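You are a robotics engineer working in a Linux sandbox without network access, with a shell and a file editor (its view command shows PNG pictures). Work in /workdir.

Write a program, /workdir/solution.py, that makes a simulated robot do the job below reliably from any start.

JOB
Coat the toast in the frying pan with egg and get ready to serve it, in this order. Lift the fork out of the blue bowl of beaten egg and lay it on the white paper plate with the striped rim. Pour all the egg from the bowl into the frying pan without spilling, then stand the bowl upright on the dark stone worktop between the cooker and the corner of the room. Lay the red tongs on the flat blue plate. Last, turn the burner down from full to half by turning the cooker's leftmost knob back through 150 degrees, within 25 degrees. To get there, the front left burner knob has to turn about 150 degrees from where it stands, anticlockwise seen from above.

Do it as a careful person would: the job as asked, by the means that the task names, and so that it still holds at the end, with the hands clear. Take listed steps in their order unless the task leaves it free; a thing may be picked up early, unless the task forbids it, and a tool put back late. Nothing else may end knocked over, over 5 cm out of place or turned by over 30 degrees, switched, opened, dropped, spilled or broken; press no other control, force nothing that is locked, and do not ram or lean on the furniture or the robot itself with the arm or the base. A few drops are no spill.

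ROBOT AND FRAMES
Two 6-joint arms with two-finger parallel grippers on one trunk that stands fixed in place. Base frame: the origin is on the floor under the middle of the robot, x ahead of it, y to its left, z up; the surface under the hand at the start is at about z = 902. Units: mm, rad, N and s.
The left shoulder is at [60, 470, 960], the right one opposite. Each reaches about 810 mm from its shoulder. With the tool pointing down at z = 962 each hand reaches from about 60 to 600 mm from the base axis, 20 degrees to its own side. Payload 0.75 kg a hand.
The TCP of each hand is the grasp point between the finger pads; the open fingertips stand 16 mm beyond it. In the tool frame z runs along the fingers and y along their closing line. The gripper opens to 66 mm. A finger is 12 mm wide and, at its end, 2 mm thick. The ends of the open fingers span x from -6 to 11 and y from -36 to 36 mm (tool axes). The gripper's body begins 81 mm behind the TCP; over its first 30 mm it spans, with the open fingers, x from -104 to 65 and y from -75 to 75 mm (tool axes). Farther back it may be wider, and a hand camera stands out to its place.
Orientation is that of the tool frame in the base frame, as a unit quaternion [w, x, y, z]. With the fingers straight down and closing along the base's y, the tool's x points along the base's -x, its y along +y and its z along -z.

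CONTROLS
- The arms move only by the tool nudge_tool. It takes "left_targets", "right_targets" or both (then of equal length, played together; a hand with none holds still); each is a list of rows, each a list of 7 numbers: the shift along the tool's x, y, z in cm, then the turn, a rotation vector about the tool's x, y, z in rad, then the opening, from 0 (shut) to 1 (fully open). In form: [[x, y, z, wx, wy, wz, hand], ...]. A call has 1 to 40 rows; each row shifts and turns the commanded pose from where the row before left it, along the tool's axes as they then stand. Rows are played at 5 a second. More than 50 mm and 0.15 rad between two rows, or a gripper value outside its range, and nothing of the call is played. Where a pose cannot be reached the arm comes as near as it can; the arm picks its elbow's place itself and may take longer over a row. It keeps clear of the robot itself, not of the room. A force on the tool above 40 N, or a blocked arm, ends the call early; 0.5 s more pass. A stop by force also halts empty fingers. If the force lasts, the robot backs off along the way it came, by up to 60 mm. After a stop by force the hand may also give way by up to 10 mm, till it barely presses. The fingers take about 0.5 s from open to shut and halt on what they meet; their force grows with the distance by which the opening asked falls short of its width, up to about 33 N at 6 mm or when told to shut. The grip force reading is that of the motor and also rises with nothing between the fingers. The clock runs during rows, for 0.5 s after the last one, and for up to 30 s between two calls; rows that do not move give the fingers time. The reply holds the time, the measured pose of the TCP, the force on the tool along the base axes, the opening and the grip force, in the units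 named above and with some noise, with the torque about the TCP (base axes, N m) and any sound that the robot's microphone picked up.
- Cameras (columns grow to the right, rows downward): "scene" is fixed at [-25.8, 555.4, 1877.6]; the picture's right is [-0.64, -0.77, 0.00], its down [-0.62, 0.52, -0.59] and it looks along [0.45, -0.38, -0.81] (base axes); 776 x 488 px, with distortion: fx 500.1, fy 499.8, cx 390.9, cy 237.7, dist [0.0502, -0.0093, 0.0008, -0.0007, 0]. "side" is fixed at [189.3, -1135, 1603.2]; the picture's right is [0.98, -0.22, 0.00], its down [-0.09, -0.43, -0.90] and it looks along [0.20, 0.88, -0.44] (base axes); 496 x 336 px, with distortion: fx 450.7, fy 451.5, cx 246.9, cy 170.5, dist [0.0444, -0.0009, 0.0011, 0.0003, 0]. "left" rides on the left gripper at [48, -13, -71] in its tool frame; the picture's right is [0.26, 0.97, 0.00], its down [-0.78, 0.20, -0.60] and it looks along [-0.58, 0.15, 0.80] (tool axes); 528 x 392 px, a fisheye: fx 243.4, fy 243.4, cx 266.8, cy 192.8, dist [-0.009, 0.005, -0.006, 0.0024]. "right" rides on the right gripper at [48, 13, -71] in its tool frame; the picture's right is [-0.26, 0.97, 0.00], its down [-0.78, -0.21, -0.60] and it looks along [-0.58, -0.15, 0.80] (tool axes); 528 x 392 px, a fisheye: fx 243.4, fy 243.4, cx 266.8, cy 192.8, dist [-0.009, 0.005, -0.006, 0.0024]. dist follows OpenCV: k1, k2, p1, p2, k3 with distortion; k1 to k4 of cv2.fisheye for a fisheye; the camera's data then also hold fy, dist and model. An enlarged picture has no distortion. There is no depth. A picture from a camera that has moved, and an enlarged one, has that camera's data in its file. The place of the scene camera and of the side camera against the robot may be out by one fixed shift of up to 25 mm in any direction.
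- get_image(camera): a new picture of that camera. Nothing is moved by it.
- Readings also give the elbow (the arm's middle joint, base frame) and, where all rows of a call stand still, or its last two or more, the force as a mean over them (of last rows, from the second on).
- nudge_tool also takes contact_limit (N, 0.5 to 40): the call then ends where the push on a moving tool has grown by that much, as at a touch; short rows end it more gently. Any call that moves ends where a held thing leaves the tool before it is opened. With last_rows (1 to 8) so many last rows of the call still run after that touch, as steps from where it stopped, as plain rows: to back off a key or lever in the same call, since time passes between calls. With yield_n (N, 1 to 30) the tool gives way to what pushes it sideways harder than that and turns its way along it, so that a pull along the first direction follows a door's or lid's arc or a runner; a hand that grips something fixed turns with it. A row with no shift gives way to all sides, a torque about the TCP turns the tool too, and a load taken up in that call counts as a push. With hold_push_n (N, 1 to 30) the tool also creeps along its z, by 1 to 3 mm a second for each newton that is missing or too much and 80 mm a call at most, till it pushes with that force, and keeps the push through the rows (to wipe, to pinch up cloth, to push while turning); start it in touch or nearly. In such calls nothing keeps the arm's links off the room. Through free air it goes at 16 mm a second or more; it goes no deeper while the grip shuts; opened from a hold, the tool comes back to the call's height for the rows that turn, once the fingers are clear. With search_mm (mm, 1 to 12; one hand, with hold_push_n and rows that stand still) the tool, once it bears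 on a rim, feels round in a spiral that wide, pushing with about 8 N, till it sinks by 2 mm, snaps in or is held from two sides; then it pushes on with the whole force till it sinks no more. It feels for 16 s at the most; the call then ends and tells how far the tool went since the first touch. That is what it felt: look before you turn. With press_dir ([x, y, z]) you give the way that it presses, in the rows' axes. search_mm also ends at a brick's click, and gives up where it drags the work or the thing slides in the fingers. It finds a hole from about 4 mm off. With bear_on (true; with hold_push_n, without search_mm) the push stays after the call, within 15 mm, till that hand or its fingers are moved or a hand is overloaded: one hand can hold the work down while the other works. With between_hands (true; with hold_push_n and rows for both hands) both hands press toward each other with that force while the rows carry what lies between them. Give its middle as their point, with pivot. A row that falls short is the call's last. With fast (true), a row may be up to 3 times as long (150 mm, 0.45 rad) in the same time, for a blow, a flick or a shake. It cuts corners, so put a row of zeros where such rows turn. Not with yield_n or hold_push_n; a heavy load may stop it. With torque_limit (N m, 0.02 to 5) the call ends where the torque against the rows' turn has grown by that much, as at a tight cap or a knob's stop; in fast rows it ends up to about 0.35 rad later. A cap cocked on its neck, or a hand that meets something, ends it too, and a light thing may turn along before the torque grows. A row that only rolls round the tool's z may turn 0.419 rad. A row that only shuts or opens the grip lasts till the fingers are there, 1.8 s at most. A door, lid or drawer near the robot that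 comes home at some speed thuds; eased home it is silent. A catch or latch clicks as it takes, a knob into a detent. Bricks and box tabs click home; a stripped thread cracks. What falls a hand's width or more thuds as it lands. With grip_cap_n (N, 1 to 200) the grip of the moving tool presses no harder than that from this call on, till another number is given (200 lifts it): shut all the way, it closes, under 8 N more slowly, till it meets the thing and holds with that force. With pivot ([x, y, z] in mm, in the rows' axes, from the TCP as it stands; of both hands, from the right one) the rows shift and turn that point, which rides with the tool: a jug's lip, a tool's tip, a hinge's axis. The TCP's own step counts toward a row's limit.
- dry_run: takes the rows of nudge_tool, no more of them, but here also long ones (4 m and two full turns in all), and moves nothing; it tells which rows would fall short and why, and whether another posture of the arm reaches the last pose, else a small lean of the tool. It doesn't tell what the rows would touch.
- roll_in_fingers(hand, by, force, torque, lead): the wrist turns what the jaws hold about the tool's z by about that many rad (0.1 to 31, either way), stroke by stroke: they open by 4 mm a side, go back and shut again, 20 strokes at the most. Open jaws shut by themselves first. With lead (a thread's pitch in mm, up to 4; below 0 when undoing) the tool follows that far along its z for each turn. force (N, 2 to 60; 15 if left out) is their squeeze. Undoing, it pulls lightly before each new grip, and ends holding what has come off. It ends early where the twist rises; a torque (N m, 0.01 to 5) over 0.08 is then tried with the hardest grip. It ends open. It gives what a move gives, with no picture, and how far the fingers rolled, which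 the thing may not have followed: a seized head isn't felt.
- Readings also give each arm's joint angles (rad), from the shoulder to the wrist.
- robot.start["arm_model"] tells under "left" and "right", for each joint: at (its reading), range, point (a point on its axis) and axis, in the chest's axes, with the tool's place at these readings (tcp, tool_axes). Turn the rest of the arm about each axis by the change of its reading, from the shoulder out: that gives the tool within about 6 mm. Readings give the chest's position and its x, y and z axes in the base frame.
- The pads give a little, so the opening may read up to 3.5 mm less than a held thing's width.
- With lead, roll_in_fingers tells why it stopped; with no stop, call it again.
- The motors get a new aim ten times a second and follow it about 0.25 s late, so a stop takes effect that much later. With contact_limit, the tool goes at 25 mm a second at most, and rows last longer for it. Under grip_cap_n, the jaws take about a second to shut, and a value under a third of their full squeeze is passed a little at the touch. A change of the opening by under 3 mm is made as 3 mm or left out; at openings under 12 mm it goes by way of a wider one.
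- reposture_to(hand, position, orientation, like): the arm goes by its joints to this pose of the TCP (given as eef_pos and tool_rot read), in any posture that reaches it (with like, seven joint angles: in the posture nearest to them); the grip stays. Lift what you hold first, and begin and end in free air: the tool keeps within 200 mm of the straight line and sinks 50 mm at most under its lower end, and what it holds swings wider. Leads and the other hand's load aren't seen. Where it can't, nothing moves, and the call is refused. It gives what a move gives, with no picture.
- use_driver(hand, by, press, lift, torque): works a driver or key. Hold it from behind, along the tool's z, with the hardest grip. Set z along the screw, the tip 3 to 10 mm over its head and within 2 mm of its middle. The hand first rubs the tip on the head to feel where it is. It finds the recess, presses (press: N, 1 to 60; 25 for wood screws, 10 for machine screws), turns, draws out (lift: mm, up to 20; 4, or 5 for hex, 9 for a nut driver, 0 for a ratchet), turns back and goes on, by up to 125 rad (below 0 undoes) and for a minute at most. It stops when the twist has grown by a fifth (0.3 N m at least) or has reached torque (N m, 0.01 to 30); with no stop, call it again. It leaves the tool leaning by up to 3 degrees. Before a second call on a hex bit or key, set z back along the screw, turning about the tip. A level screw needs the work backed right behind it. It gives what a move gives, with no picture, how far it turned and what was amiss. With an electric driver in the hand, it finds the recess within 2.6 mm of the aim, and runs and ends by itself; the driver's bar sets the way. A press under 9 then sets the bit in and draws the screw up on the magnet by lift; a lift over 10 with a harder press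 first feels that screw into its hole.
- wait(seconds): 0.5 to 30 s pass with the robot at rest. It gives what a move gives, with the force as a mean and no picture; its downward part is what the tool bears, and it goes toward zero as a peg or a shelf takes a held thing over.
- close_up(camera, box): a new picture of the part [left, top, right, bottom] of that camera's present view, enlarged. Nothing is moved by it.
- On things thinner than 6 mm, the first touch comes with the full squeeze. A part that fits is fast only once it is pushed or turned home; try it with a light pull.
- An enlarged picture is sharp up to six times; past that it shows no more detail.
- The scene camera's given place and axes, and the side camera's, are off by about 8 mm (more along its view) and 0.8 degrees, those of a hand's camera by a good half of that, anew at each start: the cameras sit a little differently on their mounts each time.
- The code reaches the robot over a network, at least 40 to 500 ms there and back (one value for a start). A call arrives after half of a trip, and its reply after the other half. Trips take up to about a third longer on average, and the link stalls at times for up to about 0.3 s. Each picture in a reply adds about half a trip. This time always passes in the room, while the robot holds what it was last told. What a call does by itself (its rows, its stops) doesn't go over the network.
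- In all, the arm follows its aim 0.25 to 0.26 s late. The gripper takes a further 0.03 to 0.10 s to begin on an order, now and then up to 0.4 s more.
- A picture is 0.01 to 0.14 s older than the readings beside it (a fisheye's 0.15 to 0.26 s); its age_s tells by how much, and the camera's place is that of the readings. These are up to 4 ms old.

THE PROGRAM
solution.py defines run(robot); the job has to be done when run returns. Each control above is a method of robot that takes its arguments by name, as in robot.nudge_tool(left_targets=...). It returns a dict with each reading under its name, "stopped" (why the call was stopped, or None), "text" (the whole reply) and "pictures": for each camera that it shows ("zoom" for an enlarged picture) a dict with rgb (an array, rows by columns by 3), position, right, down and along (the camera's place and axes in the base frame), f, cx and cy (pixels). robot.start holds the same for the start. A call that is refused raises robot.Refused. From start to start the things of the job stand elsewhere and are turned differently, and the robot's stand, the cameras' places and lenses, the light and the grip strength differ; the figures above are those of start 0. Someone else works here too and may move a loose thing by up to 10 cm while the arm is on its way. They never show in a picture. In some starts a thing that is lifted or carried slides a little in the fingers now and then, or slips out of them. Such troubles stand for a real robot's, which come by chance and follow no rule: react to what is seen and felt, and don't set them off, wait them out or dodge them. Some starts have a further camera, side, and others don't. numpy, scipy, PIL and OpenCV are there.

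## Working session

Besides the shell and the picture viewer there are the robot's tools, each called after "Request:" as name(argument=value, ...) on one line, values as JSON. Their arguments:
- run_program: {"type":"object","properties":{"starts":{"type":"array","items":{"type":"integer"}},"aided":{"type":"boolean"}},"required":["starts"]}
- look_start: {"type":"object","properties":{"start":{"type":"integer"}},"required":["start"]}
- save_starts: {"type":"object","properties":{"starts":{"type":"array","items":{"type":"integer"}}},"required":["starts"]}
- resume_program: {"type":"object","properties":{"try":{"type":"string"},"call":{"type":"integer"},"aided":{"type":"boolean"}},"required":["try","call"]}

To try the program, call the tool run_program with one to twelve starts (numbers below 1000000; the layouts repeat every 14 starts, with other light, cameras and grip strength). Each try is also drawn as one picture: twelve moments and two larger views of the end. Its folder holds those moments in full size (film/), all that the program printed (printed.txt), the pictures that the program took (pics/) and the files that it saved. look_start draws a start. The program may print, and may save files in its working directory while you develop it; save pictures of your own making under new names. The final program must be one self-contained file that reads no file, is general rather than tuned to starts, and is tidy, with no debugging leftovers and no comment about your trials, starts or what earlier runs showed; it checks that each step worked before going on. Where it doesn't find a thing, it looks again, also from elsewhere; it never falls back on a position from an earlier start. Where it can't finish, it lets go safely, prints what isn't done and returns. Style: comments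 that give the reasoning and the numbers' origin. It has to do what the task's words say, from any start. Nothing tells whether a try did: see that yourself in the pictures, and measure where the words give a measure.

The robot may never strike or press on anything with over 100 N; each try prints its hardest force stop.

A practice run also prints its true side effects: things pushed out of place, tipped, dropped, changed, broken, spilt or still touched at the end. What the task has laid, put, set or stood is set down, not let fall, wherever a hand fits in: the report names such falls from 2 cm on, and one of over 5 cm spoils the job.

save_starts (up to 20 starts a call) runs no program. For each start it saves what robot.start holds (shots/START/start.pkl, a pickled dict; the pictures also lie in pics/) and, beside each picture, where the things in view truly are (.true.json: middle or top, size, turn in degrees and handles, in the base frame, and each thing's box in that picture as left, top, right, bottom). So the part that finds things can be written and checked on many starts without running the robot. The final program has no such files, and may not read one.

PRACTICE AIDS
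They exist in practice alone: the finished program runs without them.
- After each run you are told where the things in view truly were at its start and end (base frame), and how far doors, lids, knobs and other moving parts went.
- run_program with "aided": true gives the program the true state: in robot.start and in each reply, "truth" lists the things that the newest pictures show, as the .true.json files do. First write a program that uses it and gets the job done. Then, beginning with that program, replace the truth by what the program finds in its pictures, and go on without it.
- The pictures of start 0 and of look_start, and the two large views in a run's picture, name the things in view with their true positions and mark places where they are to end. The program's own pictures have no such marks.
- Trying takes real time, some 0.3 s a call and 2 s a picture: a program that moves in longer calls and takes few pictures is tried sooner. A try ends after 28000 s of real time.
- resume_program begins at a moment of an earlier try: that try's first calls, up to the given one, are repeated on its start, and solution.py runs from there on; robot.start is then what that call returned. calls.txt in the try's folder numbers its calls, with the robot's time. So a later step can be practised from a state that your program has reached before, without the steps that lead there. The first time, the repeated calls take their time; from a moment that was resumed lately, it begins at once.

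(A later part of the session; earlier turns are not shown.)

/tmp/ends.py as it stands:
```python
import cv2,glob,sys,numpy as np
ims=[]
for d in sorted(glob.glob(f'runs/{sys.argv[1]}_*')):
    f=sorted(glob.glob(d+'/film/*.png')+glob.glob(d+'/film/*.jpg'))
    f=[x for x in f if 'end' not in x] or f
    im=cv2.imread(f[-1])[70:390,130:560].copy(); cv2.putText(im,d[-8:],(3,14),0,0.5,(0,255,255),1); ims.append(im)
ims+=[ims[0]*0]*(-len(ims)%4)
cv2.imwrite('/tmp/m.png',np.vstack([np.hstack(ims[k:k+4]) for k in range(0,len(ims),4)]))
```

```bash
cd /workdir && cmp solution.py /tmp/final_034.py && echo same && python3 /tmp/ends.py 034; ls runs/034_start77; cat runs/034_start77/printed.txt | tail -50
```

```text
same
calls.txt
film
film.png
pics
printed.txt
solution.py
The load has slipped out of the left hand at 159 s.
```

View /tmp/m.png

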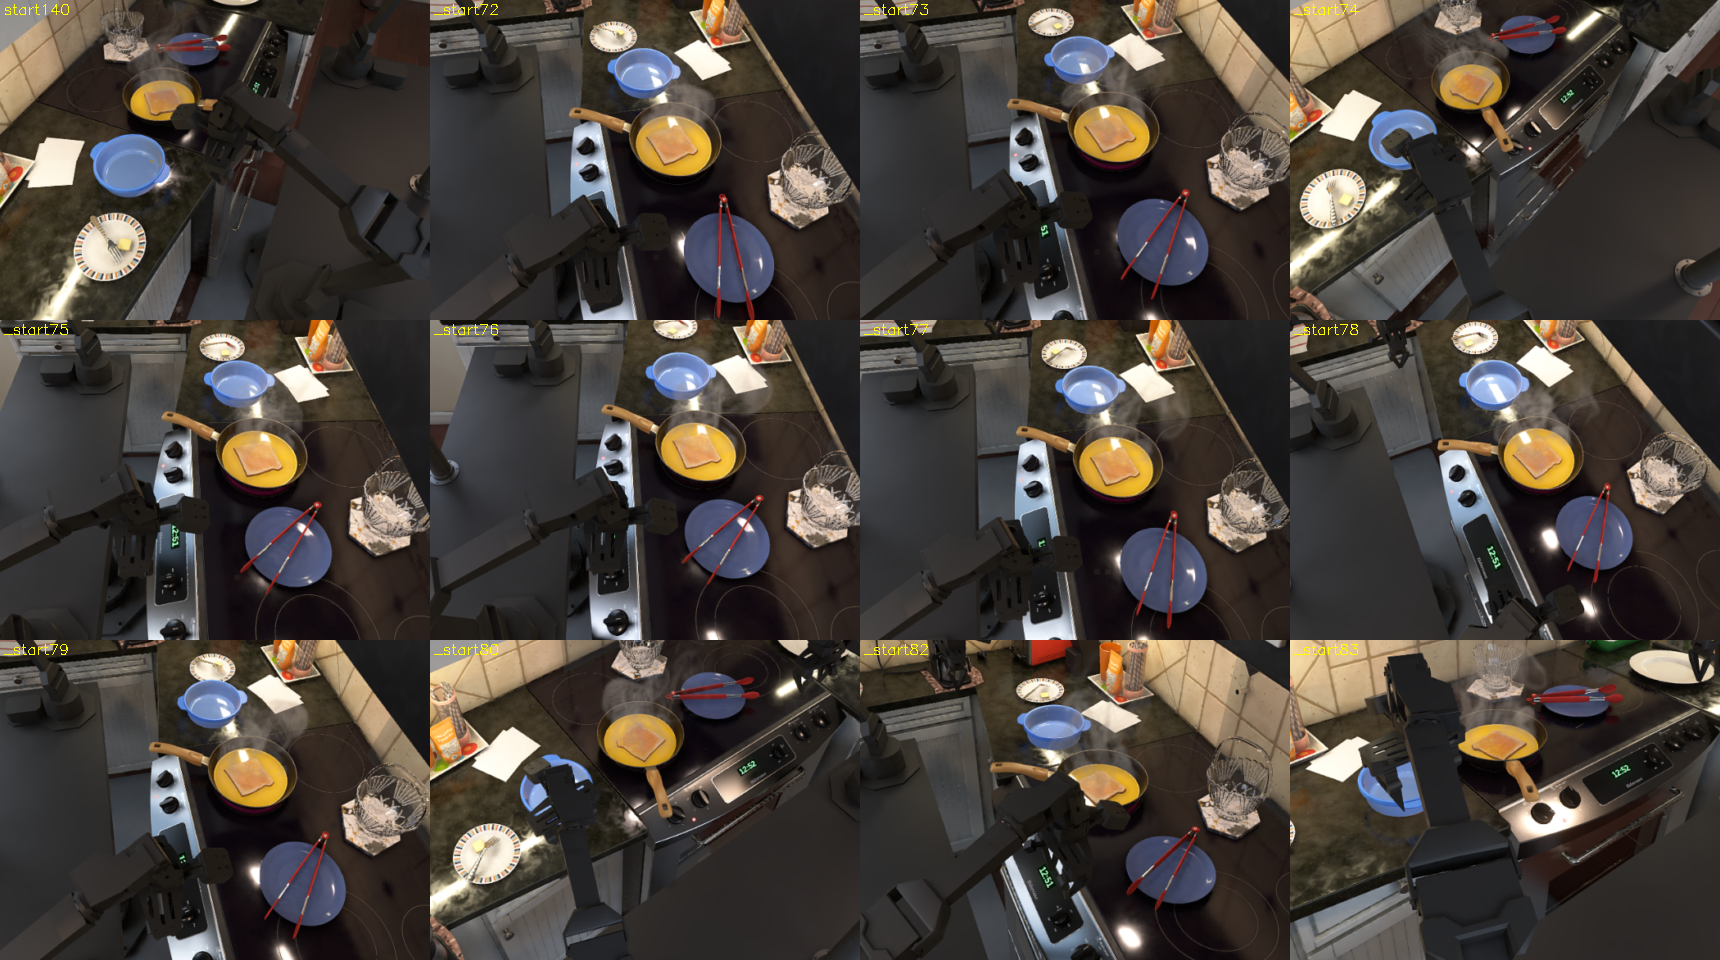

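View /workdir/runs/034_start77/film.png

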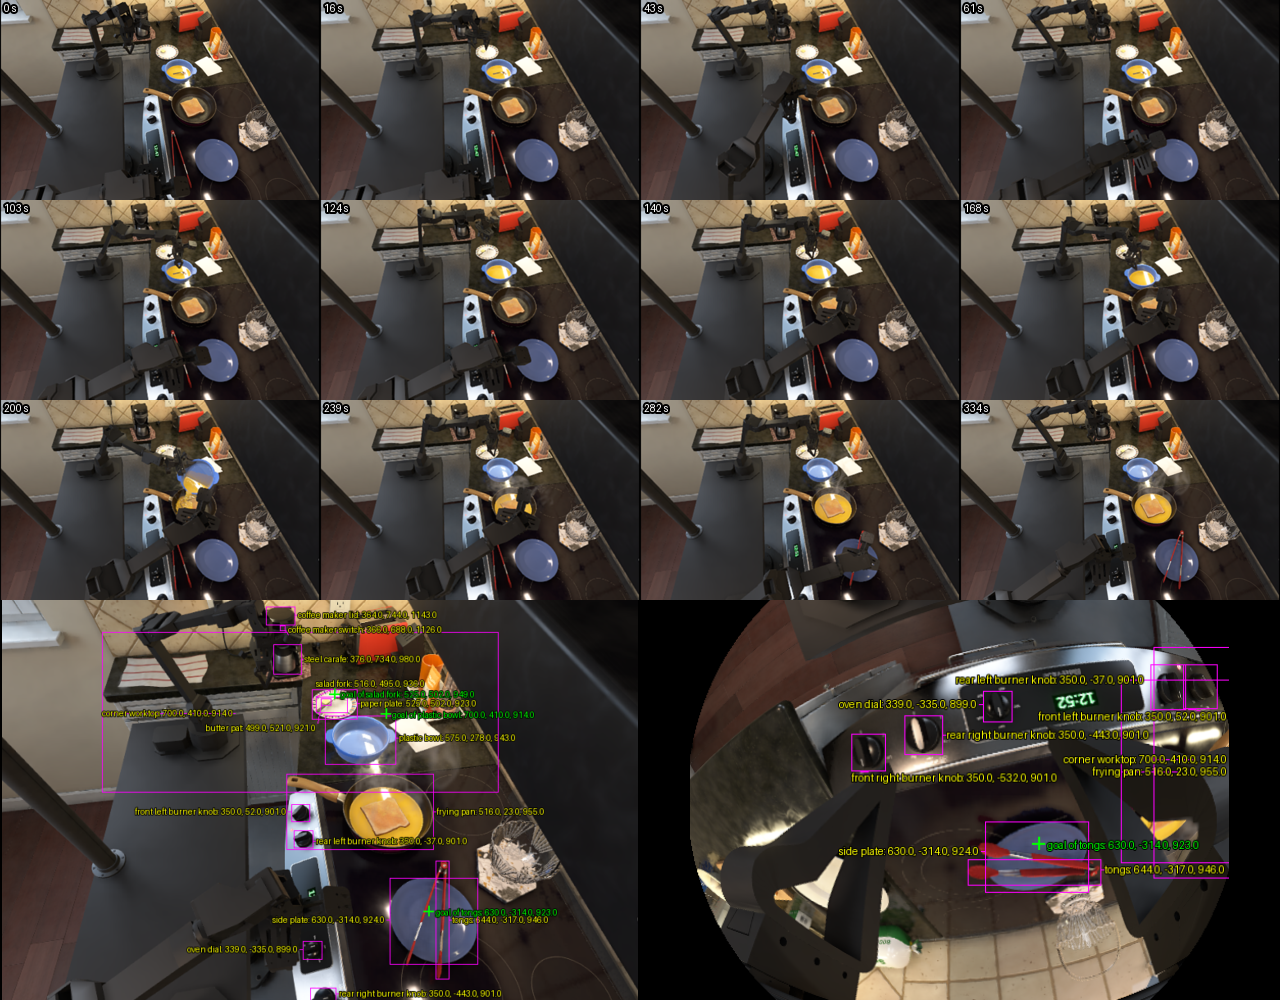

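```bash
cd /workdir && awk '{print substr($0,1,170)}' runs/034_start77/calls.txt | sed -n 1,400p | grep -nE "1[3-9][0-9]\.[0-9]|2[0-2][0-9]\.[0-9]" | head -70; ls runs/034_start77/pics | head -100; ls runs/034_start77/film
```

```text
69:69 132.5 s nudge_tool
70:70 132.7 s get_image
71:71 136.6 s nudge_tool
72:72 136.8 s get_image
73:73 139.6 s nudge_tool
74:74 139.8 s get_image
75:75 147.2 s nudge_tool
76:76 147.4 s get_image
77:77 149.0 s nudge_tool
78:78 149.2 s get_image
79:79 151.1 s nudge_tool
80:80 152.6 s nudge_tool
81:81 154.1 s nudge_tool
82:82 154.3 s get_image
83:83 158.2 s nudge_tool
84:84 159.3 s nudge_tool
85:85 160.8 s nudge_tool
86:86 168.0 s nudge_tool
87:87 168.2 s get_image
88:88 170.0 s nudge_tool
89:89 170.2 s get_image
90:90 177.5 s nudge_tool
91:91 177.7 s get_image
92:92 179.3 s nudge_tool
93:93 180.4 s nudge_tool
94:94 180.7 s get_image
95:95 182.5 s nudge_tool
96:96 184.0 s nudge_tool
97:97 185.5 s nudge_tool
98:98 185.7 s get_image
99:99 189.7 s nudge_tool
100:100 190.8 s nudge_tool
101:101 191.0 s get_image
102:102 191.3 s get_image
103:103 195.4 s nudge_tool
104:104 195.6 s get_image
105:105 199.8 s nudge_tool
106:106 200.0 s get_image
107:107 204.2 s nudge_tool
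108:108 204.4 s get_image
109:109 207.8 s nudge_tool
110:110 208.0 s get_image
111:111 211.3 s nudge_tool
112:112 211.5 s get_image
113:113 214.7 s nudge_tool
114:114 219.0 s nudge_tool
115:115 219.2 s get_image
116:116 219.5 s get_image
117:117 219.8 s get_image
118:118 223.7 s nudge_tool
119:119 223.9 s get_image
120:120 225.6 s nudge_tool
121:121 227.7 s nudge_tool
000_left.json
000_left.png
000_right.json
000_right.png
000_scene.json
000_scene.png
000_side.json
000_side.png
002_left.json
002_left.png
004_left.json
004_left.png
007_left.json
007_left.png
009_left.json
009_left.png
012_left.json
012_left.png
014_left.json
014_left.png
017_left.json
017_left.png
019_left.json
019_left.png
022_left.json
022_left.png
024_left.json
024_left.png
026_left.json
026_left.png
029_left.json
029_left.png
033_right.json
033_right.png
035_right.json
035_right.png
037_right.json
037_right.png
040_right.json
040_right.png
042_right.json
042_right.png
045_right.json
045_right.png
047_right.json
047_right.png
050_right.json
050_right.png
052_right.json
052_right.png
054_right.json
054_right.png
057_right.json
057_right.png
060_left.json
060_left.png
062_left.json
062_left.png
065_left.json
065_left.png
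069_left.json
069_left.png
076_left.json
076_left.png
083_left.json
083_left.png
086_left.json
086_left.png
088_right.json
088_right.png
091_left.json
091_left.png
094_left.json
094_left.png
096_left.json
096_left.png
100_left.json
100_left.png
107_left.json
107_left.png
109_left.json
109_left.png
112_left.json
112_left.png
115_left.json
115_left.png
119_left.json
119_left.png
123_right.json
123_right.png
124_left.json
124_left.png
126_left.json
126_left.png
129_left.json
129_left.png
131_left.json
131_left.png
133_left.json
133_left.png
00_0s.png
01_16s.png
02_43s.png
03_61s.png
04_103s.png
05_124s.png
06_140s.png
07_168s.png
08_200s.png
09_239s.png
10_282s.png
11_334s.png
```

```bash
cd /workdir && python3 -c "
import cv2, numpy as np
d='runs/034_start77/'
names=['pics/076_left.png','pics/083_left.png','pics/086_left.png','film/06_140s.png','film/07_168s.png','film/11_334s.png']
ims=[]
for n in names:
    im=cv2.imread(d+n)
    if n.startswith('film'):
        h,w=im.shape[:2]
        im=im[int(.18*h):int(.68*h),int(.40*w):int(.82*w)]
    im=cv2.resize(im,(528,392),interpolation=cv2.INTER_CUBIC)
    cv2.putText(im,n,(5,18),0,0.6,(0,255,255),1)
    ims.append(im)
cv2.imwrite('/tmp/slip77.png',np.vstack([np.hstack(ims[:3]),np.hstack(ims[3:])]))
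"
```

```text
(no output)
```

View /tmp/slip77.png

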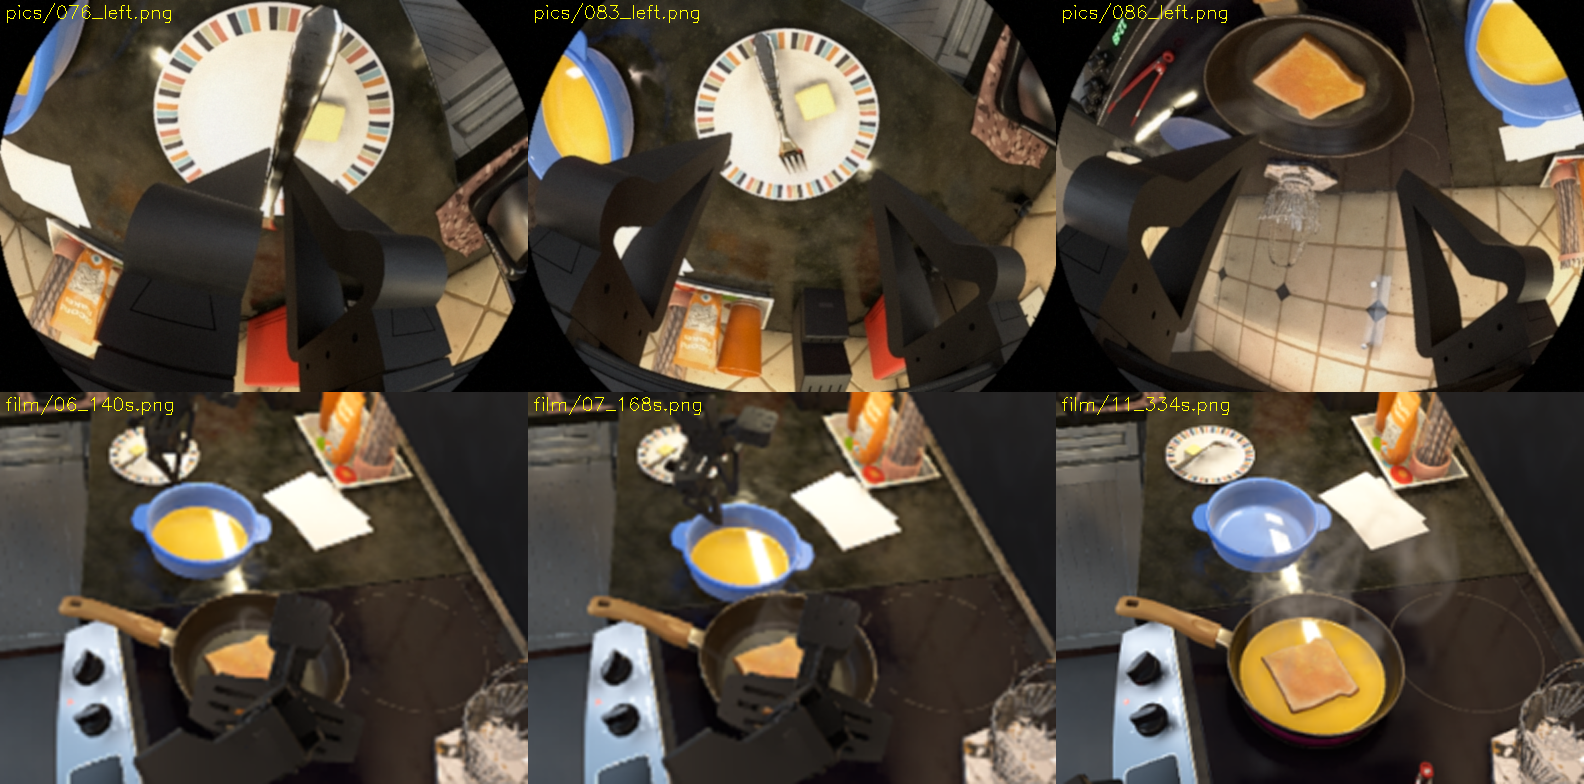

